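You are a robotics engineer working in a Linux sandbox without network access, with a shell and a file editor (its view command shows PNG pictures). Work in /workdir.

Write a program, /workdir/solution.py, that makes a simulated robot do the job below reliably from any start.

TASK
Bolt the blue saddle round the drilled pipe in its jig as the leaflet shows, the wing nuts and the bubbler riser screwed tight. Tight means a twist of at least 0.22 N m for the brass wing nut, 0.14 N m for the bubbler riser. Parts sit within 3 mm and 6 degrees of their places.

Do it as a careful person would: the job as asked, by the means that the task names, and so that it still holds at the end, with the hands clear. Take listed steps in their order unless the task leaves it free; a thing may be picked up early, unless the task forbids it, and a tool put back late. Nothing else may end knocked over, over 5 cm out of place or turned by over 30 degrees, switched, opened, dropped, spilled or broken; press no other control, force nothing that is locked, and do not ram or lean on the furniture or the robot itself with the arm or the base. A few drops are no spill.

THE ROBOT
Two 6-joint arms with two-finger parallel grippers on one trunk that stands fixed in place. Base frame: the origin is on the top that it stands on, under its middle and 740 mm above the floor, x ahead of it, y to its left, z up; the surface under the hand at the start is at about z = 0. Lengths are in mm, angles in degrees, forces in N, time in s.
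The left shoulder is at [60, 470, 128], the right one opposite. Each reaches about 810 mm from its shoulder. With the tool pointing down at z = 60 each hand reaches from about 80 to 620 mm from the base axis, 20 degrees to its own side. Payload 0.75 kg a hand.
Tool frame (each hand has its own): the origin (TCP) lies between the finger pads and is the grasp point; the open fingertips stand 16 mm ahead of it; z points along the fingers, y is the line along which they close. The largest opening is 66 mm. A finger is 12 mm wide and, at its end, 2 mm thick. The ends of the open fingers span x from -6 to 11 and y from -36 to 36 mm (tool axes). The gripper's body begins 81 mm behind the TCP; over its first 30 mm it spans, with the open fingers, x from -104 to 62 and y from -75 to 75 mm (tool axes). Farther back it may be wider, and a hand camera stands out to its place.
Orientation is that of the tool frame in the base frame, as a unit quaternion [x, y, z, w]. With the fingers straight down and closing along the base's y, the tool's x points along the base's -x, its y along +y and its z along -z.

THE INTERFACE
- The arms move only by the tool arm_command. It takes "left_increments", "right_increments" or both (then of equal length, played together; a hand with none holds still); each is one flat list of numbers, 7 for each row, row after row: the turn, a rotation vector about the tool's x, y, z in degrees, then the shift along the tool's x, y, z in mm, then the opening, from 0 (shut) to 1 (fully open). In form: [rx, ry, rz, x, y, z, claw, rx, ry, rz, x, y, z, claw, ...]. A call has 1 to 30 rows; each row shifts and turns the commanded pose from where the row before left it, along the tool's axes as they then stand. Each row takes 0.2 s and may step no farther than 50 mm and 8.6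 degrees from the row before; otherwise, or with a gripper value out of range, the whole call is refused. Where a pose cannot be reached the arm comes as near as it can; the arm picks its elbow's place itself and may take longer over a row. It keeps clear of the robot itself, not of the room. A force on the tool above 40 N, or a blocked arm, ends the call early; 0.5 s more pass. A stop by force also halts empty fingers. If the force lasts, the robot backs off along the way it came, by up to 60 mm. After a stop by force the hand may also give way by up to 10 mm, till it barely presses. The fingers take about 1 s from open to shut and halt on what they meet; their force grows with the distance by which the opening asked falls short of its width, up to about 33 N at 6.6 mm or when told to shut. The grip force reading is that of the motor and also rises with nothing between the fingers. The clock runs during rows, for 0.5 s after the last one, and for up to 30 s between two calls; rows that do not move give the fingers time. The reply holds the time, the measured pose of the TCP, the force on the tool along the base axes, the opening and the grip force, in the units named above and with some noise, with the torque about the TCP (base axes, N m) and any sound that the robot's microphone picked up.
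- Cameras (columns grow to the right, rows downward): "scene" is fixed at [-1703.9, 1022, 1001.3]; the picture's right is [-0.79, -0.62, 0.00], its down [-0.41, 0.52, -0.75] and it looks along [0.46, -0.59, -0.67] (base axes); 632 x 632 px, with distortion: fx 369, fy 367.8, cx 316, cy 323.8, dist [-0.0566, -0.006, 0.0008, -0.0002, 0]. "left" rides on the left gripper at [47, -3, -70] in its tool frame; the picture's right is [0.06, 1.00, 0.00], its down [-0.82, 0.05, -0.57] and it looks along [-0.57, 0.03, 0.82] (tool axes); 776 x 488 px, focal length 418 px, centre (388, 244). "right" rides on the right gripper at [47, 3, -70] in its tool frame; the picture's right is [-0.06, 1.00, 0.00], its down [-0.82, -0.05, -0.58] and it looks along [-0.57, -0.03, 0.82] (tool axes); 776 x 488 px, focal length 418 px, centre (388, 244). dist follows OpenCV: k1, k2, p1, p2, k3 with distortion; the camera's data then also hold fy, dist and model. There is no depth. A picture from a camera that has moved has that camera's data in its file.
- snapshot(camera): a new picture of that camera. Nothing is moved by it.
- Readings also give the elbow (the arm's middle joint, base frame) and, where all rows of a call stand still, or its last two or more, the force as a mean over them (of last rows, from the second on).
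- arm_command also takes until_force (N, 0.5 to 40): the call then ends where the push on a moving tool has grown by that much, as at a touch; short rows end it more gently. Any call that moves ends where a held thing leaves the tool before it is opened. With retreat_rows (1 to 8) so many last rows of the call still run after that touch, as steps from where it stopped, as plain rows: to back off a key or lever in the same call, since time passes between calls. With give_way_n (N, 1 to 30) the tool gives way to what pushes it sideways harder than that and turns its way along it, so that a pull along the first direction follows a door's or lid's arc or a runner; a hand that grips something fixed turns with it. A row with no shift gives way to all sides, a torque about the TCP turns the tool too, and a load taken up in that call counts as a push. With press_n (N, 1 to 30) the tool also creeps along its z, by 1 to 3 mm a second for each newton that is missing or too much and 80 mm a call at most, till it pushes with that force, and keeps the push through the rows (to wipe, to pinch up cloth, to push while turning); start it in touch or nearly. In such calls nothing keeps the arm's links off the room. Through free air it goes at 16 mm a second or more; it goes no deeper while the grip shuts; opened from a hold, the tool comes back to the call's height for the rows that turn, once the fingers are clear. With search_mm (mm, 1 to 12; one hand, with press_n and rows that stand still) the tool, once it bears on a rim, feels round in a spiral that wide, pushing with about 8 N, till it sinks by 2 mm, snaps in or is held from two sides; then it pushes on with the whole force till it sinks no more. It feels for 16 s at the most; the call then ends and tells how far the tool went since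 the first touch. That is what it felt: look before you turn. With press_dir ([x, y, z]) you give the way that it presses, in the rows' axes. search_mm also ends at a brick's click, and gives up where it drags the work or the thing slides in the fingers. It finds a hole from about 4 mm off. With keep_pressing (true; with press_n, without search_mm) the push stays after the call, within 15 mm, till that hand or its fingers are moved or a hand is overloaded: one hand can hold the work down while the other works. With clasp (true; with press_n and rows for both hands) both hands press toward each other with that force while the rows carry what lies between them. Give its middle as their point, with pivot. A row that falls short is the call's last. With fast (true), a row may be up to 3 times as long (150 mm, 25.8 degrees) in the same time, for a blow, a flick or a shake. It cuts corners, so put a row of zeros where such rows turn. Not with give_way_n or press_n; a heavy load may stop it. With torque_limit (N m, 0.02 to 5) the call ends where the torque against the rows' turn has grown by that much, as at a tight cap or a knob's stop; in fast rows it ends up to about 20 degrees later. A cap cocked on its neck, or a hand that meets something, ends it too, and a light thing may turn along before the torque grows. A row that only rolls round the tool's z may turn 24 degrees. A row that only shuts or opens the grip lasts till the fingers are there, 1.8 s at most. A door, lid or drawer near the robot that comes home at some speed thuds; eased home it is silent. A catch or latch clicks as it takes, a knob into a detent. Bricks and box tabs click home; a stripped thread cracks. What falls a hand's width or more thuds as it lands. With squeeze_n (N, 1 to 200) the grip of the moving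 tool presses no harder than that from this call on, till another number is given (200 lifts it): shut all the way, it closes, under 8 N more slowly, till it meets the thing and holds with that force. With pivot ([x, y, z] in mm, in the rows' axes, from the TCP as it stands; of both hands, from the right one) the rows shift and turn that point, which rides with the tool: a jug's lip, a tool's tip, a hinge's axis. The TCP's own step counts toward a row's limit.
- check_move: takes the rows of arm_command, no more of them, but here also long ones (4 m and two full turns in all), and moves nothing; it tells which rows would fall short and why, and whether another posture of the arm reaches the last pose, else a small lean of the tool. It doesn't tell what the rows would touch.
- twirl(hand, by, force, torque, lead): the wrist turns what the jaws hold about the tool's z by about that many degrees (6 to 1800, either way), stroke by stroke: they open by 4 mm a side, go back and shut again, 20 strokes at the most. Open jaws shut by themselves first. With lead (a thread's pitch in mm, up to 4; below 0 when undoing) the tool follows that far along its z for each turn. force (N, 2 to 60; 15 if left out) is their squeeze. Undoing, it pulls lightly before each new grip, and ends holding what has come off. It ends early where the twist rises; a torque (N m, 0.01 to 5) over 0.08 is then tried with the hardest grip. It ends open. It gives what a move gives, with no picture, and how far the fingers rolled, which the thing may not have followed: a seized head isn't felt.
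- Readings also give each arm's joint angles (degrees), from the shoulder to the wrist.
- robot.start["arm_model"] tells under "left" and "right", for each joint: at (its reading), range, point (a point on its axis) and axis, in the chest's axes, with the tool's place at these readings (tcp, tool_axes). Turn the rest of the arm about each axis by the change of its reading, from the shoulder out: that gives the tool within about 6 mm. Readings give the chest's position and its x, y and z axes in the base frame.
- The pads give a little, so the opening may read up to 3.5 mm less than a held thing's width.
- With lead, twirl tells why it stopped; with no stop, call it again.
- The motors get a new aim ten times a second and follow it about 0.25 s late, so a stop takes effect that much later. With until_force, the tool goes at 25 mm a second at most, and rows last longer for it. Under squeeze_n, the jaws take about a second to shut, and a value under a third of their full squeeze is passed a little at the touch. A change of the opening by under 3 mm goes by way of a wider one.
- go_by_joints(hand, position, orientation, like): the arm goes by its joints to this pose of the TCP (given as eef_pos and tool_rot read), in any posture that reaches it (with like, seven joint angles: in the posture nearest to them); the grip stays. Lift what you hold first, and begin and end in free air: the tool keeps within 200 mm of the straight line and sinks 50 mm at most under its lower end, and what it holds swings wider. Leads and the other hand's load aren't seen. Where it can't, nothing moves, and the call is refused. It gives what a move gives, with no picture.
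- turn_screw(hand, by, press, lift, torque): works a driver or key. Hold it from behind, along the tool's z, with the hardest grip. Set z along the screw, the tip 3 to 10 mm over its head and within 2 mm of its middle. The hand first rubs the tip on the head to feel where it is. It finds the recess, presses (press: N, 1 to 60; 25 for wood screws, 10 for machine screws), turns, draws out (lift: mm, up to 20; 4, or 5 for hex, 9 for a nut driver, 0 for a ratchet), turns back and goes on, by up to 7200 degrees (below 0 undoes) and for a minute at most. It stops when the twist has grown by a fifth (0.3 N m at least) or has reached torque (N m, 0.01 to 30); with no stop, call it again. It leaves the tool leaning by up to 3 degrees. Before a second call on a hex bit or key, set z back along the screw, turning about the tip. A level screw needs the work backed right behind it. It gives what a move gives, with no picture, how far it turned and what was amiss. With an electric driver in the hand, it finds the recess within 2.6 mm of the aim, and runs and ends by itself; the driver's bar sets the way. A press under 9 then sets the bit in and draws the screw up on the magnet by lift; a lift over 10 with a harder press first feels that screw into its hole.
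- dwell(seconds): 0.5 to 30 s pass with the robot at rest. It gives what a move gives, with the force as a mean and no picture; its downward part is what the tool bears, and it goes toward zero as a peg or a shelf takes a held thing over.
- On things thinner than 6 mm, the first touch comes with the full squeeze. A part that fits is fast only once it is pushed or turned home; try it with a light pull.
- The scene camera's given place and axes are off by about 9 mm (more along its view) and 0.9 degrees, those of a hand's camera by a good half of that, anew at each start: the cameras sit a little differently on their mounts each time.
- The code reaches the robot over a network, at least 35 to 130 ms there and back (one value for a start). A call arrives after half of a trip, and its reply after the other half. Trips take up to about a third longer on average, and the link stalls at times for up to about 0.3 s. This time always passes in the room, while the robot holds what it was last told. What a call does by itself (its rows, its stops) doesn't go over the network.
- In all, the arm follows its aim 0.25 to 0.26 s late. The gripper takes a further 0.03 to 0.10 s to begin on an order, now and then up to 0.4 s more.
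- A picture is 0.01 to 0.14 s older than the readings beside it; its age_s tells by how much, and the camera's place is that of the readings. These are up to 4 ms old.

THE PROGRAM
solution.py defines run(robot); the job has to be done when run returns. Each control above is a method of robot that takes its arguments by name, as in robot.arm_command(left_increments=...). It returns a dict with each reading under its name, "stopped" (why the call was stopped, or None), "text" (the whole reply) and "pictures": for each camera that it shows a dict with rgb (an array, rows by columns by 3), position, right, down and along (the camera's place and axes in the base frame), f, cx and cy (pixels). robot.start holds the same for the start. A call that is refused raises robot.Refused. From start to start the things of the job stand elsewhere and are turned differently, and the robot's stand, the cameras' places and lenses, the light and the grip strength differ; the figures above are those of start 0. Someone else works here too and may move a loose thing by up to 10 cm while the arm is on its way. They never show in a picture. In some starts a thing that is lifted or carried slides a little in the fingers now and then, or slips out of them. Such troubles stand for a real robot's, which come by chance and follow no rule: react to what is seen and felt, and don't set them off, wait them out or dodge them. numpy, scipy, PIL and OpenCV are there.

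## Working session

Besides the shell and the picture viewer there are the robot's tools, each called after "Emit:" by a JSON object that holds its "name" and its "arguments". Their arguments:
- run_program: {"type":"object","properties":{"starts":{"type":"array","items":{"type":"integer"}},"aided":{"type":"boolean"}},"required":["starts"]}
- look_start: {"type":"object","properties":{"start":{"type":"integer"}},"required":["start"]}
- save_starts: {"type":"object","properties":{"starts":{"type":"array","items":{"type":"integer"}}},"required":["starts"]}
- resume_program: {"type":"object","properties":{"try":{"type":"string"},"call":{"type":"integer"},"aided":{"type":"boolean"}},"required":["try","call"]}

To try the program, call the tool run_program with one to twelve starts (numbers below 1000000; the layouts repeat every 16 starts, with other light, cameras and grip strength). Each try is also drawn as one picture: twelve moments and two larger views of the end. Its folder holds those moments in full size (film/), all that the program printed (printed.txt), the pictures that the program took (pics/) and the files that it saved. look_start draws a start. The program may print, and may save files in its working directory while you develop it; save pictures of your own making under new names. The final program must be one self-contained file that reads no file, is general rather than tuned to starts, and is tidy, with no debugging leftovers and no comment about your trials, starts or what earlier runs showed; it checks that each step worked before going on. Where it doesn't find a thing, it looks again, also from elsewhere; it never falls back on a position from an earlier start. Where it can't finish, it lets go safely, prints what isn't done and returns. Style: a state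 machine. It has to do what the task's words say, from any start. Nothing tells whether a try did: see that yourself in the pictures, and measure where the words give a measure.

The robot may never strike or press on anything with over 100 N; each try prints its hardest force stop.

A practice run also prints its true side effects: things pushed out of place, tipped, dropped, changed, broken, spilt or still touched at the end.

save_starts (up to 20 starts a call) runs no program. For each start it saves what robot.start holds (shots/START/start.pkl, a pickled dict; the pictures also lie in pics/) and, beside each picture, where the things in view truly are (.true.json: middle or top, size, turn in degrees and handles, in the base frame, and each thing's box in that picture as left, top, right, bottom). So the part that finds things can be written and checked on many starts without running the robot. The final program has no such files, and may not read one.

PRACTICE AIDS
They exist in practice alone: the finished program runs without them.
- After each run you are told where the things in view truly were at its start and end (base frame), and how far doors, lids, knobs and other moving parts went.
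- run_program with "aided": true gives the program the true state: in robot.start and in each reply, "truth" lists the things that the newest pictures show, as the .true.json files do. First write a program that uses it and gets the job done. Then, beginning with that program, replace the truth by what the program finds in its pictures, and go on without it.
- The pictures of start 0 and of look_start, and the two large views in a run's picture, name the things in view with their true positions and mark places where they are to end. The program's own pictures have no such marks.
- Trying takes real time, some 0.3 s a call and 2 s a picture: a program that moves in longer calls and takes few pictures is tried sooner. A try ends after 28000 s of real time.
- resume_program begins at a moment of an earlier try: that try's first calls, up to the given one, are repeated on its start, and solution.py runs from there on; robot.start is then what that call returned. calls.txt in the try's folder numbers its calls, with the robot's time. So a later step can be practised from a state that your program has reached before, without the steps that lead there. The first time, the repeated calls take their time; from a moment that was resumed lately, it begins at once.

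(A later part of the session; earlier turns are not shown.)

```bash
cd /workdir; cat src/a_geom.py src/b_mesh.py src/d_kin.py src/e_arm.py
```

```text
from functools import cached_property

import cv2
import numpy as np
from scipy.spatial import ConvexHull
from scipy.spatial.transform import Rotation


# ---------------------------------------------------------------- geometry (mm, degrees)

def turn(vector):
    return cv2.Rodrigues(np.radians(np.asarray(vector, float)))[0]


def turn_of(matrix):
    return Rotation.from_matrix(matrix[:3, :3]).as_rotvec(degrees=True)


def pose(x=0.0, y=0.0, z=0.0, rx=0.0, ry=0.0, rz=0.0):
    """A shift with a turn given as a rotation vector."""
    out = np.eye(4)
    out[:3, :3] = turn([rx, ry, rz])
    out[:3, 3] = x, y, z
    return out


def frame(position, axes):
    out = np.eye(4)
    out[:3, :3] = axes[:3, :3]
    out[:3, 3] = position
    return out


def inv(t):
    return frame(-t[:3, :3].T @ t[:3, 3], t[:3, :3].T)


def apply(t, points):
    return np.asarray(points, float) @ t[:3, :3].T + t[:3, 3]


def six(t):
    return np.r_[t[:3, 3], turn_of(t)]


def nudged(t, step):
    """t shifted and turned about its own origin, along the axes of its parent."""
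    return frame(t[:3, 3] + step[:3], turn(step[3:6]) @ t[:3, :3])


def gap(a, b):
    """The step with which nudged() takes b to a."""
    return np.r_[a[:3, 3] - b[:3, 3], turn_of(a[:3, :3] @ b[:3, :3].T)]


def yaw_of(t):
    return np.degrees(np.arctan2(t[1, 0] - t[0, 1], t[0, 0] + t[1, 1]))


def lean_of(t):
    return np.degrees(np.arccos(np.clip(t[2, 2], -1, 1)))


def wrap(angle, period=360.0):
    return (angle + period / 2) % period - period / 2


def norm(v):
    return np.linalg.norm(v, axis=-1)


def unit(v):
    return v / np.maximum(norm(v), 1e-9)[..., None]


def swing_to(a, b):
    """The least turn, as a rotation vector, that takes direction a to direction b."""
    axis = np.cross(a, b)
    return np.degrees(np.arctan2(norm(axis), np.dot(a, b))) * (unit(axis) if norm(axis) > 1e-9 else np.array([1.0, 0, 0]))


def grid(*axes):
    return np.stack(np.meshgrid(*axes, indexing="ij"), -1).reshape(-1, len(axes))


def about(span, step):
    """Evenly spaced numbers from -span to span."""
    return step * np.arange(-int(span / step), int(span / step) + 1)


def precision(*sigmas):
    return np.diag(1 / np.concatenate([np.atleast_1d(s) for s in sigmas]).astype(float) ** 2)


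def slopes(function, x, step=1e-3):
    """A function's value and its Jacobian."""
    value = function(x)
    return value, np.stack([(function(x + d) - value) / step for d in step * np.eye(len(x))], -1)
# ---------------------------------------------------------------- shapes

class Solid:
    """A skin over rings of points. The rings run anticlockwise about the way in which they advance."""

    def __init__(self, rings, trust=1.0, lines=None):
        rings = np.asarray(rings, float)
        self.rings = np.concatenate([0 * rings[:1] + rings[0].mean(0), rings, 0 * rings[:1] + rings[-1].mean(0)])
        self.trust = trust
        self.lines = lines or {}

    def moved(self, t):
        return Solid(apply(t, self.rings[1:-1]), self.trust, self.lines)

    @cached_property
    def planes(self):
        """Outward normals and offsets of its hull."""
        return np.unique(ConvexHull(self.rings.reshape(-1, 3)).equations.round(3), axis=0)


def circle(radius, z, n=36):
    a = np.arange(n) * 2 * np.pi / n
    return np.c_[radius * np.cos(a), radius * np.sin(a), np.full(n, float(z))]


def hexagon(flats, z, n=36):
    """Corners on the x axis."""
    a = np.arange(n) * 360 / n
    return circle(flats / 2 / np.cos(np.radians(wrap(a + 30, 60))), z, n)


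def lathe(profile, n=36, **how):
    return Solid([circle(r, z, n) for r, z in profile], **how)


def block(x0, x1, y0, y1, z0, z1, **how):
    (x0, x1), (y0, y1) = sorted((x0, x1)), sorted((y0, y1))
    return Solid([[(x0, y0, z), (x1, y0, z), (x1, y1, z), (x0, y1, z)] for z in (z0, z1)], **how)


class Mesh:
    """Triangles that hide things, and edges that may show in a picture."""

    def __init__(self, solids):
        points, quads, ends, sides, trust, drawn = [], [], [], [], [], []
        first_point = first_quad = 0
        for solid in solids:
            m, n = solid.rings.shape[:2]
            at = first_point + np.arange(m * n).reshape(m, n)
            on = np.roll(at, -1, 1)
            quad = first_quad + np.arange((m - 1) * n).reshape(m - 1, n)
            points.append(solid.rings.reshape(-1, 3))
            quads.append(np.stack([at[:-1], on[:-1], on[1:], at[1:]], -1).reshape(-1, 4))
            ends += [np.stack([at[1:-1], on[1:-1]], -1), np.stack([at[1:-2], at[2:-1]], -1)]
            sides += [np.stack([quad[:-1], quad[1:]], -1), np.stack([quad, np.roll(quad, 1, 1)], -1)[1:-1]]
            trust += [np.repeat([solid.lines.get(i, solid.trust) for i in range(m - 2)], n),
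                      np.full((m - 3) * n, solid.trust)]
            drawn += [np.repeat([i in solid.lines for i in range(m - 2)], n), np.zeros((m - 3) * n, bool)]
            first_point += m * n
            first_quad += (m - 1) * n
        self.points, self.quads = np.concatenate(points), np.concatenate(quads)
        corner = self.points[self.quads]
        self.normals = unit(np.cross(corner[:, 2] - corner[:, 0], corner[:, 3] - corner[:, 1]))
        self.middles = corner.mean(1)
        ends, sides = (np.concatenate([a.reshape(-1, 2) for a in group]) for group in (ends, sides))
        trust, drawn = np.concatenate(trust), np.concatenate(drawn)
        fold = (self.normals[sides[:, 0]] * self.normals[sides[:, 1]]).sum(1)
        keep = (trust > 0) & (drawn | (fold < 0.9999))
        self.ends, self.sides, self.trust = ends[keep], sides[keep], trust[keep]
        self.crease = (drawn | (fold < 0.87))[keep]

    def facing(self, eye):
        return ((eye - self.middles) * self.normals).sum(1) > 0

    @cached_property
    def cloud(self):
        """Points spread evenly over the surface."""
        spacing = np.clip(np.ptp(self.points, axis=0).max() / 50, 2, 12)
        points = []
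        for a, b, c, d in self.points[self.quads]:
            u, v = grid(*(np.linspace(0, 1, 2 + int(max(norm(e), norm(f)) / spacing))
                          for e, f in ((b - a, c - d), (d - a, c - b)))).T[..., None]
            points.append((a + (b - a) * u) * (1 - v) + (d + (c - d) * u) * v)
        points = np.concatenate(points)
        return points[np.unique(np.rint(points / spacing), axis=0, return_index=True)[1]]

    @cached_property
    def box(self):
        return block(*np.c_[self.points.min(0), self.points.max(0)].ravel())


def strap(half_width, sections, **how):
    """A band as wide as x runs; each section gives y and z of its upper face, then of its lower face."""
    return Solid([[(-half_width, y0, z0), (half_width, y0, z0), (half_width, y1, z1), (-half_width, y1, z1)]
                  for y0, z0, y1, z1 in sections], **how)


def spot(radius, n=24, trust=1.0):
    """A round mark on a face, such as the mouth of a hole."""
    return lathe([(radius, 0), (radius, 0.02)], n, trust=0, lines={1: trust})
# ---------------------------------------------------------------- the right arm's kinematics

SHOULDER = np.array([60.0, -470.0, 128.0])
UPPER_ARM, FOREARM, HAND = np.array([60.0, 0.0, 300.0]), 300.0, 200.0
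JOINT_LOW = np.array([-175.0, -104.0, 2.0, -175.0, -105.0, -175.0])
JOINT_HIGH = np.array([175.0, 70.0, 178.0, 175.0, 126.0, 175.0])
CAMERA_MOUNT = pose(47.3, 2.8, -69.95, -26.88, -28.45, 90.24)


def forward(q):
    return (pose(*SHOULDER, rz=q[0]) @ pose(ry=q[1]) @ pose(*UPPER_ARM, ry=q[2]) @ pose(z=FOREARM, rz=q[3])
            @ pose(ry=q[4]) @ pose(z=HAND, rz=q[5]))


def joints_for(tool):
    """Elbow-up joint angles for a tool pose; beyond its reach, those of the stretched arm."""
    wrist = tool[:3, 3] - HAND * tool[:3, 2] - SHOULDER
    upper, span = norm(UPPER_ARM), norm(wrist)
    swing = np.degrees(np.arctan2(wrist[1], wrist[0]))
    dip = np.degrees(np.arctan2(norm(wrist[:2]), wrist[2]))
    at_shoulder, at_wrist = (np.degrees(np.arccos(np.clip((a * a + span * span - b * b) / (2 * a * span), -1, 1)))
                             for a, b in ((upper, FOREARM), (FOREARM, upper)))
    lift = dip - at_shoulder - np.degrees(np.arctan2(UPPER_ARM[0], UPPER_ARM[2]))
    rest = (turn([0, 0, swing]) @ turn([0, dip + at_wrist, 0])).T @ tool[:3, :3]
    return np.r_[swing, lift, dip + at_wrist - lift, np.degrees(
        [np.arctan2(rest[1, 2], rest[0, 2]), np.arccos(np.clip(rest[2, 2], -1, 1)), np.arctan2(rest[2, 1], -rest[2, 0])])]
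# ---------------------------------------------------------------- the arm

FULL_OPENING, FINGERTIP, PAD_X = 66.0, 16.0, 2.5
DOWN = np.diag([-1.0, 1.0, -1.0, 1.0])


class Trouble(Exception):
    """A step did not work out."""


def finger_solids(opening):
    """Both fingers in the tool frame: the tapered blades first, then their knuckles."""
    blades, knuckles = [], []
    for side in (-1, 1):
        rings = []
        for z, back, front, inner, outer in ((-42.0, -22.6, 20.1, 5.9, 27.4), (15.95, -1.2, 8.9, -0.1, 1.3)):
            y0, y1 = sorted(side * (opening / 2 + y) for y in (inner, outer))
            rings.append([(back, y0, z), (front, y0, z), (front, y1, z), (back, y1, z)])
        blades.append(Solid(rings, lines={0: 0.0}))
        knuckles.append(block(-25, 25.5, side * (opening / 2 + 6), side * (opening / 2 + 45), -55, -42, trust=0))
    return blades + knuckles


def hand_solids(opening):
    """The fingers, their slides, the camera, the gripper's body and the wrist."""
    return finger_solids(opening) + [
        block(-25, 25.5, -opening / 2 - 45, opening / 2 + 45, -81, -55), block(35, 80, -24, 24, -110, -56),
        block(-35, 62, -75, 75, -130, -81), block(-104, 62, -32, 32, -160, -81), block(-45, 45, -45, 45, -250, -160)]


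class Arm:
    """The right arm. Poses given to it and taken from it are true ones: the calibration is applied here.

    The joints stick, so each is commanded past its goal by a lead that depends on the way it moves.
    """

    def __init__(self, robot):
        self.robot = robot
        self.offsets, self.mount, self.base = np.zeros(6), CAMERA_MOUNT, np.eye(4)
        camera = self.camera_as_read(robot.start["pictures"]["right"])
        self.bias = (camera @ inv(CAMERA_MOUNT))[:3, 3] - robot.start["right_eef_pos"]
        self.take(robot.start)
        self.command, self.claw = self.read, self.opening
        self.learned = np.zeros((2, 6))

    @staticmethod
    def camera_as_read(data):
        u, _, v = np.linalg.svd(np.array([data["right"], data["down"], data["along"]], float).T)
        return frame(data["position"], u @ v)

    def take(self, reply):
        self.reply = reply
        self.read = frame(self.bias + reply["right_eef_pos"], Rotation.from_quat(reply["right_tool_rot"]).as_matrix())
        self.opening = reply["right_opening"]

    @property
    def q(self):
        return joints_for(self.read) + self.offsets

    @property
    def tool(self):
        return self.base @ forward(self.q)

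    def joints(self, tool):
        return joints_for(inv(self.base) @ tool)

    def look(self):
        data = self.robot.snapshot(camera="right")["pictures"]["right"]
        self.read = self.camera_as_read(data) @ inv(CAMERA_MOUNT)
        return self.develop(data, self.opening)

    def develop(self, data, opening):
        picture = Picture(data)
        picture.q_read = joints_for(self.camera_as_read(data) @ inv(CAMERA_MOUNT))
        picture.opening = opening
        self.register(picture)
        return picture

    def register(self, picture, margin=4):
        """Give the picture its true pose and mark what the fingers cover."""
        picture.tool = self.base @ forward(picture.q_read + self.offsets)
        picture.camera = picture.tool @ self.mount
        picture.view = inv(picture.camera)
        mask = np.zeros(picture.blind.shape, np.uint8)
        for solid in finger_solids(picture.opening):
            corners = picture.project(apply(inv(self.mount), solid.rings.reshape(-1, 3)))
            cv2.fillConvexPoly(mask, cv2.convexHull(np.rint(corners).astype(np.int32)), 1)
        picture.set_blind(cv2.dilate(mask, cv2.getStructuringElement(cv2.MORPH_ELLIPSE, (2 * margin + 1,) * 2)) > 0)

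    def lead(self, q, way):
        reach = (306 * np.sin(np.radians(q[1] + 11.3)) + FOREARM * np.sin(np.radians(q[1] + q[2]))) / 100
        rising = np.array([0.2, 0.0, 0.2, 0.05, 0.05, 0.2]) + self.learned[1]
        falling = np.array([-0.2, min(-0.4, 0.6 - 0.45 * reach), -0.65, -0.05, -0.05, -0.2]) + self.learned[0]
        return np.where(way > 0, rising, falling)

    def path(self, start, goal, step, swing):
        """Evenly spaced poses up to goal; the roll goes the way that stays within the wrist's range."""
        tip = swing_to(start[:3, 2], goal[:3, 2])
        roll = yaw_of((turn(tip) @ start[:3, :3]).T @ goal[:3, :3])
        wrist = joints_for(goal)[5] - joints_for(start)[5]
        roll = wrist + wrap(roll - wrist)
        shift = goal[:3, 3] - start[:3, 3]
        count = max(1, int(np.ceil(max(norm(shift) / step, np.hypot(norm(tip), roll) / swing))))
        return [frame(start[:3, 3] + k * shift, turn(k * tip) @ start[:3, :3] @ turn([0, 0, k * roll]))
                for k in np.arange(1, count + 1) / count]

    def arc(self, start, goal, step, swing):
        """Poses up to goal with all joints turning evenly."""
        a, b = self.joints(start), self.joints(goal)
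        count = 1 + int(max(1.2 * norm(goal[:3, 3] - start[:3, 3]) / step, norm(b - a) / swing))
        return [self.base @ forward(a + k * (b - a)) for k in np.arange(1, count + 1) / count]

    def strain(self, tool):
        """How awkward a pose is for the arm; infinite if it cannot be held."""
        q = self.joints(tool)
        span = norm(tool[:3, 3] - HAND * tool[:3, 2] - SHOULDER)
        if span > 600 or q[4] < 12 or (q < JOINT_LOW + 4).any() or (q > JOINT_HIGH - 4).any():
            return np.inf
        return (max(span - 550, 0) / 25) ** 2 + (q[5] / 170) ** 4

    def send(self, commands, claw=None, hold=0, **options):
        """Play commanded poses, given as they would be read."""
        self.claw = self.claw if claw is None else claw
        grip = float(np.clip(self.claw / FULL_OPENING, 0, 1))
        longer = 3 if options.get("fast") else 1
        rows = []
        for command in commands:
            step = six(inv(self.command) @ command)
            pieces = int(max(norm(step[:3]) / 49.0, norm(step[3:]) / 8.4) / longer) + 1
            for k in range(pieces, 0, -1):
                step = six(inv(self.command) @ command) / k
                step = np.r_[step[:3].round(1), step[3:].round(2)]
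                rows.append([*step[3:], *step[:3], grip])
                self.command = self.command @ pose(*step)
        rows += [[0.0] * 6 + [grip]] * hold
        for first in range(0, len(rows), 30):
            self.take(self.robot.arm_command(
                right_increments=[float(v) for row in rows[first:first + 30] for v in row], **options))
            if self.reply["stopped"] or "out of reach" in self.reply["text"]:
                self.command = self.read
                return False
        return True

    def follow(self, poses, claw=None, hold=0, learn=True, slack=0.12, **options):
        """Go through true poses, leading each joint by its friction."""
        at, aim = self.q, joints_for(self.command) + self.offsets
        way, turned_at, commands = np.zeros(6), at, []
        for target in poses:
            q = self.joints(target)
            moving = np.abs(q - at) > slack
            turned_at = np.where(moving & (np.sign(q - at) != way), at, turned_at)
            way, at = np.where(moving, np.sign(q - at), way), np.where(moving, q, at)
            aim = np.where(moving, q + self.lead(q, way), aim)
            commands.append(forward(np.clip(aim - self.offsets, JOINT_LOW + 0.5, JOINT_HIGH - 0.5)))
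        done = self.send(commands, claw, hold, **options)
        if done and learn:
            for j in np.flatnonzero(np.abs(at - turned_at) > 0.6):
                miss = np.clip(at[j] - self.q[j], -0.6, 0.6)
                self.learned[:, j] += miss * np.where([way[j] < 0, way[j] > 0], 0.5, 0.15)
            self.learned = np.clip(self.learned, -1.2, 1.2)
        return done

    def move(self, *goals, step=40.0, swing=7.5, **how):
        poses, start = [], self.tool
        for goal in goals:
            poses += self.path(start, goal, step, swing)
            start = goal
        return self.follow(poses, **how)

    def settle(self, goal, point=(0, 0, 0), within=0.35, height=1.0, tries=10):
        """Creep with the three big joints until a point of the tool stands where the goal has it."""
        wanted = apply(goal, point)
        for _ in range(tries):
            q = self.q
            at, jacobian = slopes(lambda big: apply(self.base @ forward(np.r_[big, q[3:]]), point), q[:3])
            miss = wanted - at
            if norm(miss[:2]) < within and abs(miss[2]) < height:
                return True
            miss[2] *= abs(miss[2]) > 0.6 * height
            weight = np.array([1, 1, 0.4])
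            change = np.linalg.solve((jacobian.T * weight ** 2) @ jacobian + np.eye(3), jacobian.T @ (weight ** 2 * miss))
            way = np.r_[np.sign(change), 0, 0, 0]
            aim = joints_for(self.command) + self.offsets
            edge = q + self.lead(q, way) - 0.12 * way
            for j in np.flatnonzero(np.abs(change) * norm(jacobian.T * weight) > 0.5 * within):
                aim[j] = way[j] * (max(way[j] * aim[j], way[j] * edge[j]) + np.clip(0.8 * abs(change[j]), 0.05, 1.0))
            target = forward(aim - self.offsets)
            if not self.send([nudged(self.command, 0.7 * gap(target, self.command)), target]):
                break
        return False

    def resync(self):
        """Make the commanded pose known again after the robot has changed it. For free air only."""
        aim = forward(joints_for(self.read) + (self.lead(self.q, 1) + self.lead(self.q, -1)) / 2)
        try:
            self.take(self.robot.go_by_joints(
                hand="right", position=(aim[:3, 3] - self.bias).tolist(),
                orientation=Rotation.from_matrix(aim[:3, :3]).as_quat().tolist(), like=self.reply["right_joint angles"]))
            self.command = aim
        except self.robot.Refused:
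            self.command = self.read
```

```bash
cd /workdir; cat src/c_view.py src/f_models.py src/g_calib.py
```

```text
# ---------------------------------------------------------------- pictures and edge fitting

OPPONENT = np.array([[0.35, 0.45, 0.20], [1.10, -1.10, 0.0], [-0.45, -0.45, 0.90]], np.float32)


class Picture:
    """One picture of a hand camera; 'blind' marks the pixels that the fingers cover."""

    def __init__(self, data):
        self.rgb = np.ascontiguousarray(data["rgb"][..., :3])
        self.height, self.width = self.rgb.shape[:2]
        self.f = float(data["f"])
        self.centre = np.array([data["cx"], data["cy"]], float) - 0.5
        self.smooth = cv2.GaussianBlur(self.rgb.astype(np.float32), (0, 0), 0.7)
        self.colour = self.smooth @ OPPONENT.T
        self.set_blind(np.zeros((self.height, self.width), bool))

    def set_blind(self, mask):
        self.blind, self._bins = mask, {}

    def project(self, points):
        return points[..., :2] / np.maximum(points[..., 2:], 1.0) * self.f + self.centre

    def ray(self, pixel):
        pixel = np.asarray(pixel, float)
        return np.concatenate([(pixel - self.centre) / self.f, np.ones(pixel.shape[:-1] + (1,))], -1)

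    def look_up(self, image, pixels):
        u = np.clip(np.rint(pixels[..., 0]), 0, self.width - 1).astype(int)
        v = np.clip(np.rint(pixels[..., 1]), 0, self.height - 1).astype(int)
        return image[v, u]

    def shows(self, pixels, margin=3):
        inside = ((pixels >= margin) & (pixels < [self.width - margin, self.height - margin])).all(-1)
        return inside & ~self.look_up(self.blind, pixels)

    def silhouette(self, bodies, margin=0):
        """The pixels that bodies cover, given as (mesh, pose in the camera frame)."""
        mask = np.zeros((self.height, self.width), np.uint8)
        for mesh, t in bodies:
            quads = apply(t, mesh.points)[mesh.quads[mesh.facing(inv(t)[:3, 3])]]
            for quad in self.project(quads[(quads[..., 2] > 5).all(1)]):
                cv2.fillConvexPoly(mask, np.rint(quad).astype(np.int32), 1)
        return cv2.dilate(mask, cv2.getStructuringElement(cv2.MORPH_ELLIPSE, (2 * margin + 1,) * 2)) > 0

    @cached_property
    def chroma(self):
        """Red and blue against green, on a log scale."""
        tone = np.log(self.smooth + 20)
        return tone[..., ::2] - tone[..., 1:2]

    def likeness(self, hues, pixels):
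        """How much the pixels look like one of the hues, from 0 to 1."""
        chroma = self.look_up(self.chroma, pixels)
        return np.max([np.exp(-0.5 * (norm(chroma - hue[:2]) / hue[2]) ** 2) for hue in hues], 0)

    def edge_bins(self, spread):
        """For eight directions, how clearly an edge runs across that direction, from 0 to 1."""
        if spread not in self._bins:
            tone = np.log(self.smooth + 30) @ (OPPONENT * np.float32([[0.6], [1.0], [1.0]])).T
            tone = cv2.GaussianBlur(tone, (0, 0), 0.45 * spread)
            dx, dy = cv2.Sobel(tone, -1, 1, 0) / 8, cv2.Sobel(tone, -1, 0, 1) / 8
            xx, xy, yy = (dx * dx).sum(2), (dx * dy).sum(2), (dy * dy).sum(2)
            power = xx + yy + (0.05 / (0.8 + 0.45 * spread)) ** 2
            bins = [((xx - yy) * np.cos(a) + 2 * xy * np.sin(a)) / power for a in np.arange(8) * np.pi / 4]
            bins = np.maximum(np.stack(bins, -1), -0.3).astype(np.float32)
            bins[self.blind] = 0
            bins[[0, -1]] = bins[:, [0, -1]] = 0
            self._bins[spread] = bins
        return self._bins[spread]

    def edges_near(self, pixels, normals, reach):
        """For each point, the offset along its normal of the likeliest edge, and that edge's clarity."""
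        steps = np.arange(-2 * reach - 1.5, 2 * reach + 1.6, 0.5)
        line = pixels[:, None] + steps[None, :, None] * normals[:, None]
        along = normals[:, None, ::-1] * [1, -1]
        profile = sum(cv2.remap(self.colour, (line + k * along).astype(np.float32), None, cv2.INTER_LINEAR,
                                borderMode=cv2.BORDER_REPLICATE) for k in (-1, 0, 1)) / 3
        slope = norm(profile[:, 2:] - profile[:, :-2])
        before, here, after = slope[:, :-2], slope[:, 1:-1], slope[:, 2:]
        peak = (here >= before) & (here > after) & self.shows(line[:, 2:-2], 2)
        offset = steps[2:-2] + 0.25 * np.clip((before - after) / np.minimum(before - 2 * here + after, -1e-6), -1, 1)
        merit = peak * here / (here + 15) * np.exp(-0.5 * (offset / reach) ** 2)
        best = np.arange(len(pixels)), merit.argmax(1)
        return offset[best], (merit[best] > 0) * here[best] ** 2 / (here[best] ** 2 + 36)


def hidden(points, bodies):
    """Which points (camera frame) lie behind the bodies, given as (mesh, pose in the camera frame)."""
    covered = np.zeros(len(points), bool)
    if not len(points):
        return covered
    rays = np.c_[points[:, :2] / points[:, 2:], np.ones(len(points))].astype(np.float32)
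    for mesh, t in bodies:
        quads = apply(t, mesh.points)[mesh.quads[mesh.facing(inv(t)[:3, 3])]]
        quads = quads[(quads[..., 2] > 5).all(1)]
        flat = quads[..., :2] / quads[..., 2:]
        quads = quads[((flat.max(1) > rays[:, :2].min(0)) & (flat.min(1) < rays[:, :2].max(0))).all(1)]
        faces = np.concatenate([quads[:, [0, 1, 2]], quads[:, [0, 2, 3]]])
        faces = faces[np.abs(np.linalg.det(faces)) > 1e-3]
        if len(faces):
            shares = (rays @ np.linalg.inv(faces).astype(np.float32).transpose(1, 2, 0).reshape(3, -1))
            a, b, c = np.split(shares, 3, axis=1)
            nearer = (a + b + c) * (points[:, 2:] - 0.7).astype(np.float32) > 1
            covered |= ((np.minimum(np.minimum(a, b), c) >= 0) & nearer).any(1)
    return covered


class Outline:
    """Points on those edges of a mesh that a picture should show."""

    def __init__(self, picture, mesh, t, others=(), spacing=4.0, whole=False):
        front = mesh.facing(inv(t)[:3, 3])[mesh.sides]
        rim = front[:, 0] != front[:, 1]
        edges = np.flatnonzero(rim | (mesh.crease & front[:, 0]))
        ends = apply(t, mesh.points[mesh.ends[edges]])
        length = norm(picture.project(ends[:, 1]) - picture.project(ends[:, 0])) * (ends[..., 2] > 15).all(1)
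        run = np.r_[0, np.cumsum(np.minimum(length, 1500))]
        marks = np.arange(spacing / 2, run[-1], spacing)
        at = np.searchsorted(run, marks) - 1
        share = ((marks - run[at]) / np.diff(run)[at])[:, None]
        seen = ends[at, 0] * (1 - share) + ends[at, 1] * share
        keep = picture.shows(picture.project(seen)) | whole
        keep[keep] = ~hidden(seen[keep], [(mesh, t), *others])
        self.edges, self.share = edges[at[keep]], share[keep]
        a, b = mesh.points[mesh.ends[self.edges]].transpose(1, 0, 2)
        self.points, self.ways = a + (b - a) * self.share, unit(b - a)
        self.weights = mesh.trust[self.edges] * np.where(rim[self.edges], 1.0, 0.7)
        self.picture = picture

    def place(self, t):
        """Pixels and normals with the mesh at pose t."""
        points = apply(t, self.points)
        pixels = self.picture.project(points)
        way = unit(self.picture.project(points + 0.1 * self.ways @ t[:3, :3].T) - pixels)
        return pixels, way[:, ::-1] * [1, -1]

    def sweep(self, t, shifts, spread):
        """Mean edge clarity under the outline at pose t, for each of many shifts along the camera's axes."""
        picture, normals = self.picture, self.place(t)[1]
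        which = np.rint(np.arctan2(normals[:, 1], normals[:, 0]) * 8 / np.pi).astype(np.int32) % 8
        points, shifts = apply(t, self.points).astype(np.float32), np.asarray(shifts, np.float32)
        bins, weights = picture.edge_bins(spread).ravel(), np.float32(self.weights / max(self.weights.sum(), 1e-9))
        out = []
        for first in range(0, len(shifts), 400):
            x, y, z = (shifts[first:first + 400, k, None] + points[:, k] for k in range(3))
            scale = picture.f / np.maximum(z, 1)
            u = np.clip(x * scale + float(picture.centre[0] + 0.5), 0, picture.width - 1).astype(np.int32)
            v = np.clip(y * scale + float(picture.centre[1] + 0.5), 0, picture.height - 1).astype(np.int32)
            out.append(bins.take((v * picture.width + u) * 8 + which) @ weights)
        return np.concatenate(out)

    def search(self, poses, shifts, spread):
        """The best of some poses under many shifts, and its score."""
        merit = np.array([self.sweep(t, shifts, spread) for t in poses])
        i, k = np.unravel_index(merit.argmax(), merit.shape)
        return pose(*shifts[k]) @ poses[i], merit[i, k]


class Fit:
    """Gauss-Newton fit of parameters x to the edges in pictures.

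    layout(x) lists (picture, mesh, pose in the camera frame, fitted); a mesh that is not fitted only hides.
    """

    def __init__(self, layout, x, mean, information, reaches=(4, 2.5, 1.5, 1.0, 1.0), spacing=4.0):
        x = np.array(x, float)
        for reach in reaches:
            items = layout(x)
            found = []
            for i, (picture, mesh, t, fitted) in enumerate(items):
                if fitted:
                    others = [(m, u) for k, (p, m, u, _) in enumerate(items) if p is picture and k != i]
                    outline = Outline(picture, mesh, t, others, spacing)
                    if len(outline.points):
                        pixels, normals = outline.place(t)
                        offset, clarity = picture.edges_near(pixels, normals, reach)
                        found.append((i, outline, normals, (pixels * normals).sum(1) + offset, clarity))
            self.x, self.information, self.support, self.seen = x, 0 * information, {}, {}
            if not found:
                return

            def misses(y):
                at = layout(y)
                return np.concatenate([(o.picture.project(apply(at[i][2], o.points)) * n).sum(1) - aim
                                       for i, o, n, aim, _ in found])

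            miss, jacobian = slopes(misses, x)
            weight = np.concatenate([o.weights * clarity for _, o, _, _, clarity in found]) * spacing / 4
            step = np.zeros(len(x))
            for _ in range(4):
                robust = weight / (1 + ((miss + jacobian @ step) / (0.55 * reach)) ** 2)
                own = jacobian.T @ (jacobian * robust[:, None])
                step = np.linalg.solve(own + information, information @ (mean - x) - jacobian.T @ (robust * miss))
            x = x + step
            close = np.abs(miss + jacobian @ step) < 1.0
            for i, outline, _, _, clarity in found:
                hit, close = close[:len(clarity)], close[len(clarity):]
                self.seen[i] = outline.weights.sum() * spacing
                self.support[i] = (outline.weights * clarity * hit).sum() / outline.weights.sum()
            self.x, self.information = x, own
# ---------------------------------------------------------------- the things of the job

POST_X, POST_TOP, BOARD_TOP = 40.0, 40.0, 16.0
FLANGE, FLANGE_GAP, PIPE_RADIUS = 4.6, 2.5, 16.7


def jig_solids():
    """x runs from post to post, y along the pipe."""
    solids = [block(-62.2, 62.2, -125.15, 125.15, 0, BOARD_TOP, lines={0: 0.15})]
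    for a in (-1, 1):
        post = [circle(13, BOARD_TOP), circle(13, POST_TOP), hexagon(14.4, POST_TOP), hexagon(14.4, POST_TOP - 5)]
        solids += [Solid(post, trust=0.15, lines={0: 0, 1: 2, 2: 1, 3: 0}).moved(pose(x=a * POST_X)),
                   block(-29.85, 29.85, a * 101.4, a * 115.9, BOARD_TOP, 50.3, trust=0.5, lines={0: 0}),
                   block(-29.85, 29.85, a * 80.1, a * 101.4, BOARD_TOP, 28.8, trust=0.3, lines={0: 0})]
        for b in (-1, 1):
            solids += [block(b * 17.8, b * 29.85, a * 80.1, a * 101.4, 28.8, 44.1, trust=0.3, lines={0: 0}),
                       spot(3.4, 12, 2).moved(pose(b * 53.5, a * 116.8, BOARD_TOP + 0.3))]
    return solids


def arch():
    """Half a saddle, about the pipe's axis (x)."""
    inner, outer, top = 16.9, 21.4, FLANGE_GAP + FLANGE
    a, b = (np.linspace(s, np.pi - s, 13) for s in (np.arcsin(top / outer), np.arcsin(FLANGE_GAP / inner)))
    bend = np.c_[-outer * np.cos(a), outer * np.sin(a), -inner * np.cos(b), inner * np.sin(b)]
    return strap(24, [(-53, top, -53, FLANGE_GAP), *bend, (53, top, 53, FLANGE_GAP)])


def bolt_holes(z):
    return [spot(4.75, trust=1.5).moved(pose(y=side * POST_X, z=z)) for side in (-1, 1)]


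def pipe_solids():
    mouth = circle(6.2, 0, 24)
    mouth[:, 2] = np.sqrt(PIPE_RADIUS ** 2 - mouth[:, 1] ** 2)
    tube = lathe([(13.3, -100), (PIPE_RADIUS, -100), (PIPE_RADIUS, 100), (13.3, 100)], 48, lines={0: 0.5, 3: 0.5})
    return [tube.moved(pose(ry=90)), Solid([mouth, mouth + [0, 0, 0.02]], trust=0, lines={1: 3})]


def nut_solids():
    wing = [(7.6, 4.2), (11.2, 6.5), (15.4, 12), (17.25, 19.1), (15.1, 22.6), (9.8, 22.1), (8.8, 20.4), (6.25, 12.7)]
    wing = Solid([[(x, y, z) for x, z in wing] for y in (1.5, -1.5)])
    return [lathe([(8.15, 0), (6.65, 12.7), (4.25, 12.7), (4.25, 1)], 24, lines={0: 0.3, 3: 0}), wing, wing.moved(pose(rz=180))]


def rack_solids():
    """The board with a ridge under each washer and a holder at its other end."""
    ridges = [block(-22, 22, y - 4, y + 4, 8, 16, trust=0.3, lines={0: 0}) for y in RIDGES]
    holder = lathe([(12, 8), (12, 16), (6.35, 16), (6.35, 8)], 24, trust=0.5, lines={0: 0, 3: 0})
    return [block(-26, 26, -85, 85, 0, 8, lines={0: 0.2}), *ridges, holder.moved(pose(y=55))]


def cradle_solids():
    """The pipe rest: two V-blocks on a bar."""
    cheek = Solid([[(x, 19.5, 4), (x, 28, 12.5), (x, 19.5, 21), (x, 11, 12.5)] for x in (-10, 10)])
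    solids = [block(-55, 55, -7, 7, 0, 8, lines={0: 0.3})]
    for x in (-65, 65):
        solids += [block(x - 10, x + 10, -28, 28, 0, 8, trust=0.5), cheek.moved(pose(x)), cheek.moved(pose(x, rz=180))]
    return solids


RIDGES = (0.0, -55.0)
TURRET = Mesh([lathe([(108, 0), (108, 20), (76, 20), (76, 75), (58, 75), (58, 160)], 16)])
MAST = Mesh([lathe([(55, 0), (55, 60), (40, 60), (40, 560)], 16)])
CRADLE = Mesh(cradle_solids())
LEAFLET = Mesh([Solid([[(0, y, 0), (193, y, 0), (153, y, 265)] for y in (210, -210)], lines={0: 0.3, 1: 0.3})])
JIG = Mesh(jig_solids())
RACK = Mesh(rack_solids())
BOLT = Mesh([Solid([hexagon(13.05, 0, 6), hexagon(13.05, 5.3, 6)], lines={0: 0.2}),
             lathe([(4, 5.3), (4, 29.3), (3, 31.2)], 24, lines={0: 0.3, 2: 1.5})])
LOWER = Mesh([arch().moved(pose(z=22.2, ry=180)), block(-24, 24, -11.75, 11.75, 0, 4, trust=0.2), *bolt_holes(19.7)])
PIPE = Mesh(pipe_solids())
GROMMET = Mesh([lathe([(5.5, 0), (5.5, 8.5), (11, 8.5), (11, 10.8), (7, 10.8), (7, 20.3), (6.2, 21.2), (3.3, 21.2), (3.3, 12)],
                      24, lines={0: 0.2, 3: 0.4, 4: 0.2, 6: 0.3, 7: 2, 8: 0})])
OUTLET = Mesh([arch().moved(pose(z=-FLANGE_GAP)), *bolt_holes(FLANGE),
               lathe([(14.55, 12), (14.55, 43.4), (14, 44), (11.9, 44), (10.9, 43), (10.9, 22)], lines={0: 0, 5: 0})])
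WASHER = Mesh([lathe([(10, 0), (10, 1.8), (4.5, 1.8), (4.5, 0)], 32, lines={0: 0.1, 3: 0})])
NUT = Mesh(nut_solids())
RISER = Mesh([lathe([(10.25, 0), (10.5, 14), (10.5, 62.3), (13.25, 62.3), (13, 80), (6, 80), (6, 84.5), (11, 84.5),
                     (11, 86.5), (4, 88)], lines={0: 0.4, 1: 0, 3: 0.5, 5: 0, 6: 0, 9: 0})])
# ---------------------------------------------------------------- calibration at the jig

def viewpoint(target, distance, yaw, pitch=0.0, roll=0.0, off_axis=18.0):
    """The tool pose that shows the target in the free part of the picture, ahead of the fingers."""
    axes = pose(rz=yaw) @ pose(ry=-pitch) @ pose(rx=roll) @ DOWN
    sight = np.array([-np.sin(np.radians(off_axis)), 0, np.cos(np.radians(off_axis))])
    return frame(np.asarray(target) - axes[:3, :3] @ (distance * sight + CAMERA_MOUNT[:3, 3]), axes)


def radial(azimuth, radius, height, pitch=0.0, spin=0.0):
    """A tool pose in polar terms about the shoulder; the fingers point outward by pitch."""
    return pose(*SHOULDER[:2], rz=azimuth) @ pose(radius, 0, height, ry=-pitch) @ pose(rz=spin) @ DOWN


class Calibration:
    """What the readings miss, from pictures of the jig and of the fingers.

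    x holds five joint offsets, the camera's seat (6), the height and lean of the arm's base (3) and the jig's place (3).
    """

    SIGMAS = np.r_[1.5, 1.5, [3] * 3, [6] * 3, [0.35] * 3, 1.5, 0.4, 0.4, 15, 15, 5]
    READING_NOISE = np.diag(np.r_[[0.15] * 3, [0.06] * 3] ** 2)

    def __init__(self, arm):
        self.arm = arm
        self.x, self.mean, self.information = np.zeros(17), np.zeros(17), precision(self.SIGMAS)
        self.covariance = np.linalg.inv(self.information)
        self.sightings = []

    @property
    def jig(self):
        return pose(*self.x[14:16], rz=self.x[16])

    @staticmethod
    def chain(x):
        """Joint offsets, camera seat and base."""
        base = pose(*SHOULDER + [0, 0, x[11]], *x[12:14]) @ pose(*-SHOULDER)
        return np.r_[0, x[:5]], CAMERA_MOUNT @ pose(*x[5:11]), base

    def jig_in_camera(self, x, q_read):
        offsets, mount, base = self.chain(x)
        return inv(base @ forward(q_read + offsets) @ mount) @ pose(*x[14:16], rz=x[16])

    def see_fingers(self, pictures):
        """The fingertips show where the camera sits on the hand."""
        meshes = [Mesh(finger_solids(p.opening)[:2]) for p in pictures]
        for picture in pictures:
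            picture.set_blind(np.broadcast_to(np.arange(picture.height)[:, None] > 330, picture.blind.shape))
        shifts, nominal = grid(*[np.arange(-18, 18.1, 1)] * 3), inv(CAMERA_MOUNT)
        merit = sum(Outline(p, m, nominal, spacing=8).sweep(nominal, -shifts, 4) for p, m in zip(pictures, meshes))
        fit = Fit(lambda x: [(p, m, inv(CAMERA_MOUNT @ pose(*x)), True) for p, m in zip(pictures, meshes)],
                  np.r_[shifts[merit.argmax()], 0, 0, 0], np.zeros(6), 10 * self.information[5:11, 5:11])
        if max(fit.support.values(), default=0) > 0.45:
            jacobian = slopes(lambda x: apply(inv(CAMERA_MOUNT @ pose(*x)), [4, 0, 10]), fit.x)[1]
            known = jacobian.T @ precision(0.2, 0.2, 0.35) @ jacobian
            self.information[5:11, 5:11] += known
            self.mean[5:11] = np.linalg.solve(self.information[5:11, 5:11], known @ fit.x)
            self.solve()
        for picture in pictures:
            self.arm.register(picture)
        return fit

    def spot_jig(self, picture, near):
        """Look for the jig round a point of the table. Tells whether it was found."""
        outline = Outline(picture, JIG, picture.view @ pose(*near), spacing=10, whole=True)
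        shifts = grid(np.arange(-140, 141, 5), np.arange(-200, 201, 5), [0]) @ picture.camera[:3, :3]
        poses = [picture.view @ pose(*near, rz=yaw) for yaw in range(-44, 45, 4)]
        found = picture.camera @ outline.search(poses, shifts, 4)[0]
        self.x[14:] = self.mean[14:] = *found[:2, 3], yaw_of(found)
        self.information[14:, 14:] = precision(60, 60, 15)
        return self.see_jig(picture, spotted=True)

    def see_jig(self, picture, hiders=(), spotted=False):
        """Take in a picture of the jig; hiders are (mesh, pose in the camera frame). Tells whether it was of use."""
        expected = self.jig_in_camera(self.x, picture.q_read)
        jacobian = slopes(lambda x: gap(self.jig_in_camera(x, picture.q_read), expected), self.x)[1]
        doubt = jacobian @ self.covariance @ jacobian.T + self.READING_NOISE
        outline = Outline(picture, JIG, expected, hiders, spacing=8)
        self.support = 0
        if len(outline.points) < 40:
            return False
        start, blur = np.zeros(6), np.sqrt(doubt[0, 0] + doubt[1, 1]) * picture.f / abs(expected[2, 3])
        if blur > 2.5 and not spotted:
            span, twist = min(3 * blur, 60) * expected[2, 3] / picture.f, min(3 * np.sqrt(doubt[5, 5]), 9)
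            poses = [nudged(expected, [0, 0, 0, 0, 0, a]) for a in np.linspace(-twist, twist, 9)]
            start = gap(outline.search(poses, grid(*[np.linspace(-span, span, 31)] * 2, [0]), 4)[0], expected)
        fit = Fit(lambda x: [(picture, JIG, nudged(expected, x), True)] + [(picture, *h, False) for h in hiders],
                  start, np.zeros(6), np.linalg.inv(doubt), (5, 4, 3, 2, 1.5, 1, 1) if blur > 2.5 else (2.5, 1.5, 1, 1))
        self.support = fit.support.get(0, 0)
        if self.support < 0.5 or fit.x @ np.linalg.solve(doubt, fit.x) > 100:
            return False
        unpulled = fit.x + np.linalg.solve(fit.information + 1e-6 * np.eye(6), np.linalg.solve(doubt, fit.x))
        known = np.linalg.inv(np.linalg.inv(0.15 * fit.information + 1e-6 * np.eye(6)) + self.READING_NOISE)
        self.sightings.append((picture.q_read, nudged(expected, unpulled), known))
        self.solve()
        self.arm.register(picture)
        return True

    def solve(self):
        for _ in range(2):
            information, pull = self.information.copy(), self.information @ (self.mean - self.x)
            for q_read, seen, known in self.sightings:
                miss, jacobian = slopes(lambda x: gap(self.jig_in_camera(x, q_read), seen), self.x)
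                known = known / max(1.0, miss @ known @ miss / 20) if len(self.sightings) > 8 else known
                information += jacobian.T @ known @ jacobian
                pull -= jacobian.T @ known @ miss
            self.covariance = np.linalg.inv(information)
            self.x = self.x + self.covariance @ pull
        self.arm.offsets, self.arm.mount, self.arm.base = self.chain(self.x)
```

```bash
cd /workdir; cat src/h_kinds.py src/i_find.py src/j_room.py
```

```text
# ---------------------------------------------------------------- kinds of things

PALE, BLACK, WOOD, BRASS = (0.0, 0.0, 0.085), (-0.04, -0.02, 0.08), (0.15, -0.3, 0.12), (0.1, -0.58, 0.2)
ORANGE, GREEN, BLUE = (0.65, -0.42, 0.24), (-0.52, -0.45, 0.19), (-0.4, 0.48, 0.25)


class Grip:
    """The pads close on a point of a part; the fingertips reach past that point by depth."""

    def __init__(self, point, depth, width, yaw, tilt, roll, cost):
        self.point, self.width, self.cost = np.array(point, float), width, cost
        self.pad = np.array([PAD_X, 0, FINGERTIP - depth])
        self.tool = pose(*point, rz=yaw) @ pose(rx=roll) @ pose(ry=tilt) @ DOWN @ pose(*-self.pad)


def grips(point, depth, width, yaws=range(0, 360, 15), tilts=about(36, 12), rolls=(0,), cost=0.0):
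    return [Grip(point, depth, width, yaw, tilt, roll, cost) for yaw in yaws for tilt in tilts for roll in rolls]


class Kind:
    """How to know a thing: its shape, its hues by height, the turn after which it looks the same,
    the radius of the blob that it makes, and the heights at which it may stand."""

    def __init__(self, name, mesh, hues, period, radius, heights=(0.0,), grips=()):
        self.name, self.mesh, self.hues, self.period, self.radius = name, mesh, hues, period, radius
        self.heights, self.grips = heights, grips
        self.middle = (mesh.points.min(0) + mesh.points.max(0)) / 2
        self.size = norm(mesh.points - self.middle).max()

    def yaws(self, period):
        count = int(np.ceil(np.radians(period) * self.size / 5))
        return np.arange(max(count, 1)) * period / max(count, 1)

    @cached_property
    def upright(self):
        """Its poses when it stands as it should, with its middle over the origin."""
        return [pose(z=z, rz=yaw) for z in self.heights for yaw in self.yaws(self.period)]

    @cached_property
    def rests(self):
        """The other ways in which it can lie on the table, the steadiest first."""
        planes = ConvexHull(self.mesh.points).equations
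        centre = self.mesh.cloud.mean(0)
        depths = -(planes[:, :3] @ centre + planes[:, 3])
        stable = ((centre + depths[:, None] * planes[:, :3]) @ planes[:, :3].T + planes[:, 3]).max(1) < 0.4
        rests, known = [], [np.array([0, 0, -1.0])]
        for plane in planes[stable][np.argsort(depths[stable])]:
            down = plane[:3]
            twins = [turn([0, 0, a]) @ down for a in np.arange(0, 360, self.period or 5)]
            if (np.array(twins) @ np.array(known).T).max() < np.cos(np.radians(14)):
                known.append(down)
                rest = pose(0, 0, -plane[3], *swing_to(down, [0, 0, -1]))
                rests.append(pose(*-apply(rest, self.middle)[:2]) @ rest)
        return rests

    @cached_property
    def fallen(self):
        return [pose(rz=yaw) @ rest for rest in self.rests for yaw in self.yaws(360)]


BOLTS = Kind("bolt", BOLT, {8: PALE}, 60, 7, grips=grips((0, 0, 24), 7, 8))
LOWERS = Kind("lower saddle half", LOWER, {15: BLUE}, 180, 45,
              grips=grips((0, 21, 17), 6, 48, (-90,), about(24, 12)) + grips((0, -21, 17), 6, 48, (90,), about(24, 12)))
PIPES = Kind("pipe", PIPE, {25: PALE}, 180, 90, (PIPE_RADIUS, 25.0),
             grips((0, 0, 0), 3.5, 2 * PIPE_RADIUS, (0, 180), about(24, 12), about(45, 15)))
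GROMMETS = Kind("grommet", GROMMET, {13: ORANGE}, 0, 9, (0.0, 8.0), grips((0, 0, 18), 4, 14))
OUTLETS = Kind("saddle outlet", OUTLET, {12: BLUE}, 180, 45,
               grips=grips((0, 0, 37), 8, 29, (0, 180), about(24, 12)) + grips((0, 0, 37), 8, 29, tilts=about(24, 12), cost=2))
WASHERS = Kind("washer", WASHER, {1: PALE, 17: PALE}, 0, 9, (0.0, 16.0), grips((0, 0, 0.9), 3.5, 20))
NUTS = Kind("wing nut", NUT, {10: BRASS}, 180, 9, grips=grips((0, 0, 10), 3, 14, (0, 180), (0,)))
RISERS = Kind("bubbler riser", RISER, {15: BLACK, 78: GREEN}, 0, 12, grips=grips((0, 0, 72), 8, 26.3, tilts=(0,)))
RACKS = Kind("washer board", RACK, {8: WOOD}, 360, 70)
CRADLES = Kind("pipe rest", CRADLE, {10: WOOD}, 180, 90)


class Thing:
    def __init__(self, mesh, place, kind=None, merit=1.0):
        self.mesh, self.pose, self.kind, self.merit = mesh, place, kind, merit
        self.seat = None

    @property
    def middle(self):
        return apply(self.pose, self.kind.middle)

    def distance(self, points):
        """How far points lie outside its box."""
        planes = self.mesh.box.planes
        return (apply(inv(self.pose), points) @ planes[:, :3].T + planes[:, 3]).max(-1)

    def body(self, picture):
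        return self.mesh, picture.view @ self.pose
# ---------------------------------------------------------------- finding things in pictures

def hiders(picture, thing, others):
    """Those of the other things that may stand between the camera and this one."""
    eye, sight = picture.camera[:3, 3], thing.middle - picture.camera[:3, 3]
    line = eye + np.linspace(0, 1, 30)[:, None] * sight
    return [other.body(picture) for other in others if other.distance(line).min() < thing.kind.size]


def best_views(pictures, thing, others, count):
    """The pictures that show most of a thing."""
    points = apply(thing.pose, thing.mesh.cloud[::max(1, len(thing.mesh.cloud) // 40)])
    worth = []
    for picture in pictures:
        seen = apply(picture.view, points)
        shown = picture.shows(picture.project(seen)) & (seen[:, 2] > 20)
        shown[shown] = ~hidden(seen[shown], hiders(picture, thing, others))
        worth.append((shown.mean() > 0.4) * shown.mean() ** 2 / norm(seen.mean(0)))
    return [pictures[i] for i in np.argsort(worth)[::-1][:count] if worth[i] > 0]


def hue_share(pictures, thing, others=()):
    """The share of a thing's visible surface that has its hues."""
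    shares = []
    for picture in pictures:
        mask = picture.silhouette([thing.body(picture)]) & ~picture.blind
        pixels = np.argwhere(cv2.erode(mask.astype(np.uint8), np.ones((3, 3))))[:, ::-1]
        shares += [picture.likeness(thing.kind.hues.values(), pixels).mean()] if len(pixels) else []
    return float(np.mean(shares)) if shares else 0.0


def refine(pictures, thing, sigmas, others=(), reaches=(4, 2.5, 1.5, 1.0, 1.0), centre=None):
    """The thing fitted to the pictures. The sigmas tell how far it may be off along and about the axes of centre."""
    centre = pose(*thing.middle) if centre is None else centre
    screens = [(p, *body, False) for p in pictures for body in hiders(p, thing, others)]

    def placed(x):
        return centre @ pose(*x) @ inv(centre) @ thing.pose

    fit = Fit(lambda x: [(p, thing.mesh, p.view @ placed(x), True) for p in pictures] + screens,
              np.zeros(6), np.zeros(6), precision(sigmas), reaches, spacing=3.0 if thing.kind.size < 30 else 6.0)
    support = sum(fit.support[i] * fit.seen[i] for i in fit.seen) / (sum(fit.seen.values()) + 15)
    fitted = Thing(thing.mesh, placed(fit.x), thing.kind)
    fitted.support, fitted.share = support, hue_share(pictures, fitted)
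    fitted.merit = support * min(1.0, 0.3 + 1.5 * fitted.share)
    return fitted


def identify(pictures, kind, point, span, attitudes, others=(), keep=2):
    """The likeliest pose of a thing whose middle lies within span of a point of the table, or None."""
    views = best_views(pictures, Thing(kind.mesh, pose(*point) @ attitudes[0], kind), others, 3)
    if not views:
        return None
    scale = min(norm(apply(p.view, [*point, 10])) for p in views) / views[0].f
    spread = 4 if max(kind.size / 12, span / 8) > 2 * scale else 2
    shifts = grid(*[about(span, 0.8 * spread * scale)] * 2, [0])
    ranking = []
    for attitude in attitudes:
        start = pose(*point) @ attitude
        outlines = [Outline(p, kind.mesh, p.view @ start, spacing=max(3, kind.size / scale / 9)) for p in views]
        merit = sum(o.weights.sum() * o.sweep(o.picture.view @ start, shifts @ o.picture.camera[:3, :3], spread)
                    for o in outlines) / (sum(o.weights.sum() for o in outlines) + 5)
        ranking.append((merit.max(), pose(*shifts[merit.argmax()]) @ start))
    ranking.sort(key=lambda entry: -entry[0])
    fits = []
    for _, place in ranking[:keep]:
        lean = 0.5 if lean_of(place) < 1 else 5
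        fits.append(refine(views, Thing(kind.mesh, place, kind), (5, 5, 1.5, lean, lean, 10), others))
    return max(fits, key=lambda thing: thing.merit)


def blobs(pictures, kind, known, area, count):
    """Points of the table, within area (x0, x1, y0, y1), round which the pictures show a kind's hues."""
    step = max(2.0, kind.radius / 10)
    xs, ys = np.arange(*area[:2], step), np.arange(*area[2:], step)
    points = grid(xs, ys)
    sums = np.zeros((len(kind.hues), 2, len(points)))
    for picture in pictures:
        taken = picture.silhouette([thing.body(picture) for thing in known], 3)
        for (total, views), (height, hue) in zip(sums, kind.hues.items()):
            seen = apply(picture.view, np.c_[points, np.full(len(points), height)])
            pixels = picture.project(seen)
            shown = np.flatnonzero(picture.shows(pixels) & (seen[:, 2] > 20) & ~picture.look_up(taken, pixels))
            weight = (300 / norm(seen[shown])) ** 2
            total[shown] += weight * picture.likeness([hue], pixels[shown])
            views[shown] += weight

    def share(layer, radius):
        total, views = (cv2.GaussianBlur(a.reshape(len(xs), -1), (0, 0), radius / 2 / step).ravel() for a in layer)
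        return total / (views + 0.25)

    merit = np.max([share(layer, kind.radius) - share(layer, 3 * kind.radius) for layer in sums], 0)
    for thing in known:
        if thing.mesh is LEAFLET:
            merit[thing.distance(np.c_[points, np.ones(len(points))]) < 14] = 0
    found = []
    while len(found) < count and merit.max() > 0.02:
        found.append(points[merit.argmax()])
        merit[norm(points - found[-1]) < min(1.8 * kind.radius, 60)] = 0
    return found


def search(pictures, kind, known, area, count=1, fallen=False):
    """Up to count things of a kind in an area, the likeliest first."""
    attitudes = kind.upright + (kind.fallen if fallen else [])
    span = 9 if kind.size < 50 else 0.45 * kind.size
    found = []
    for point in blobs(pictures, kind, known, area, 6 if fallen else 14):
        found = sorted(filter(None, [*found, identify(pictures, kind, point, span, attitudes, known)]), key=lambda t: -t.merit)
        found = [t for i, t in enumerate(found) if all(norm(t.middle - u.middle) > 12 for u in found[:i])][:count]
        if len(found) == count and found[-1].merit > 0.7:
            break
    return found


def spot_leaflet(pictures, near):
    """The leaflet that stands behind the work."""
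    shifts, best = grid(about(130, 3), about(260, 8), [0]), (0, pose(*near))
    for yaw in about(7.5, 1.5):
        start = pose(*near, rz=yaw)
        merit = sum(Outline(p, LEAFLET, p.view @ start, spacing=25, whole=True).sweep(
            p.view @ start, shifts @ p.camera[:3, :3], 4) for p in pictures)
        best = max(best, (merit.max(), pose(*shifts[merit.argmax()]) @ start), key=lambda entry: entry[0])
    return Thing(LEAFLET, best[1], merit=best[0])
# ---------------------------------------------------------------- keeping clear of things

CRUISE = 100.0


class Space:
    """The room that some things and the table leave free."""

    def __init__(self, things):
        self.points = np.concatenate([apply(thing.pose, thing.mesh.cloud) for thing in things])

    def gaps(self, tool, solids):
        """For each solid that rides with the tool, its distance from the nearest thing or the table, 40 at most."""
        points, out = apply(inv(tool), self.points), []
        points = points[(np.abs(points[:, :2]) < 150).all(1)]
        for solid in solids:
            corners = solid.rings.reshape(-1, 3)
            near = points[((points > corners.min(0) - 40) & (points < corners.max(0) + 40)).all(1)]
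            out.append(min((near @ solid.planes[:, :3].T + solid.planes[:, 3]).max(1).min(initial=40),
                           apply(tool, corners)[:, 2].min()))
        return np.array(out)

    def crowding(self, tool, solids):
        """A cost that grows as the hand nears things. The first two solids are the blades, which may come closest."""
        gaps = self.gaps(tool, solids)
        blades, rest = gaps[:2].min(), gaps[2:].min()
        if blades < 0.3 or rest < 4:
            return np.inf
        return (max(4 - blades, 0) / 2) ** 2 + (max(18 - rest, 0) / 6) ** 2


def raised(arm, tool, height):
    """The pose lifted by height, and drawn in as far as the arm's reach then demands."""
    inward = unit(SHOULDER[:2] - tool[:2, 3])
    for drawn in np.arange(0, 200, 10) if height > 0 else ():
        lifted = pose(*drawn * inward, height) @ tool
        if arm.strain(lifted) < 4:
            return lifted
    return tool


def route(arm, space, goal, solids):
    """The lowest way to a pose that passes well clear of all things."""
    start = arm.tool
    corners = np.concatenate([solid.rings.reshape(-1, 3) for solid in solids])
    floor = CRUISE if norm(goal[:2, 3] - start[:2, 3]) > 60 else 0
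    best = (-np.inf, None)
    for level in np.arange(floor, 290, 30):
        ends = [raised(arm, t, level - apply(t, corners)[:, 2].min()) for t in (start, goal)]
        across = arm.arc(*ends, 35, 7.5)
        least = min(space.gaps(t, solids).min() for t in [ends[0], *across])
        if least > best[0]:
            best = least, arm.path(start, ends[0], 30, 7.5) + across + arm.path(ends[1], goal, 25, 7.5)
        if least > 18:
            break
    if best[0] < 3:
        raise Trouble("there is no free way")
    return best[1]
```

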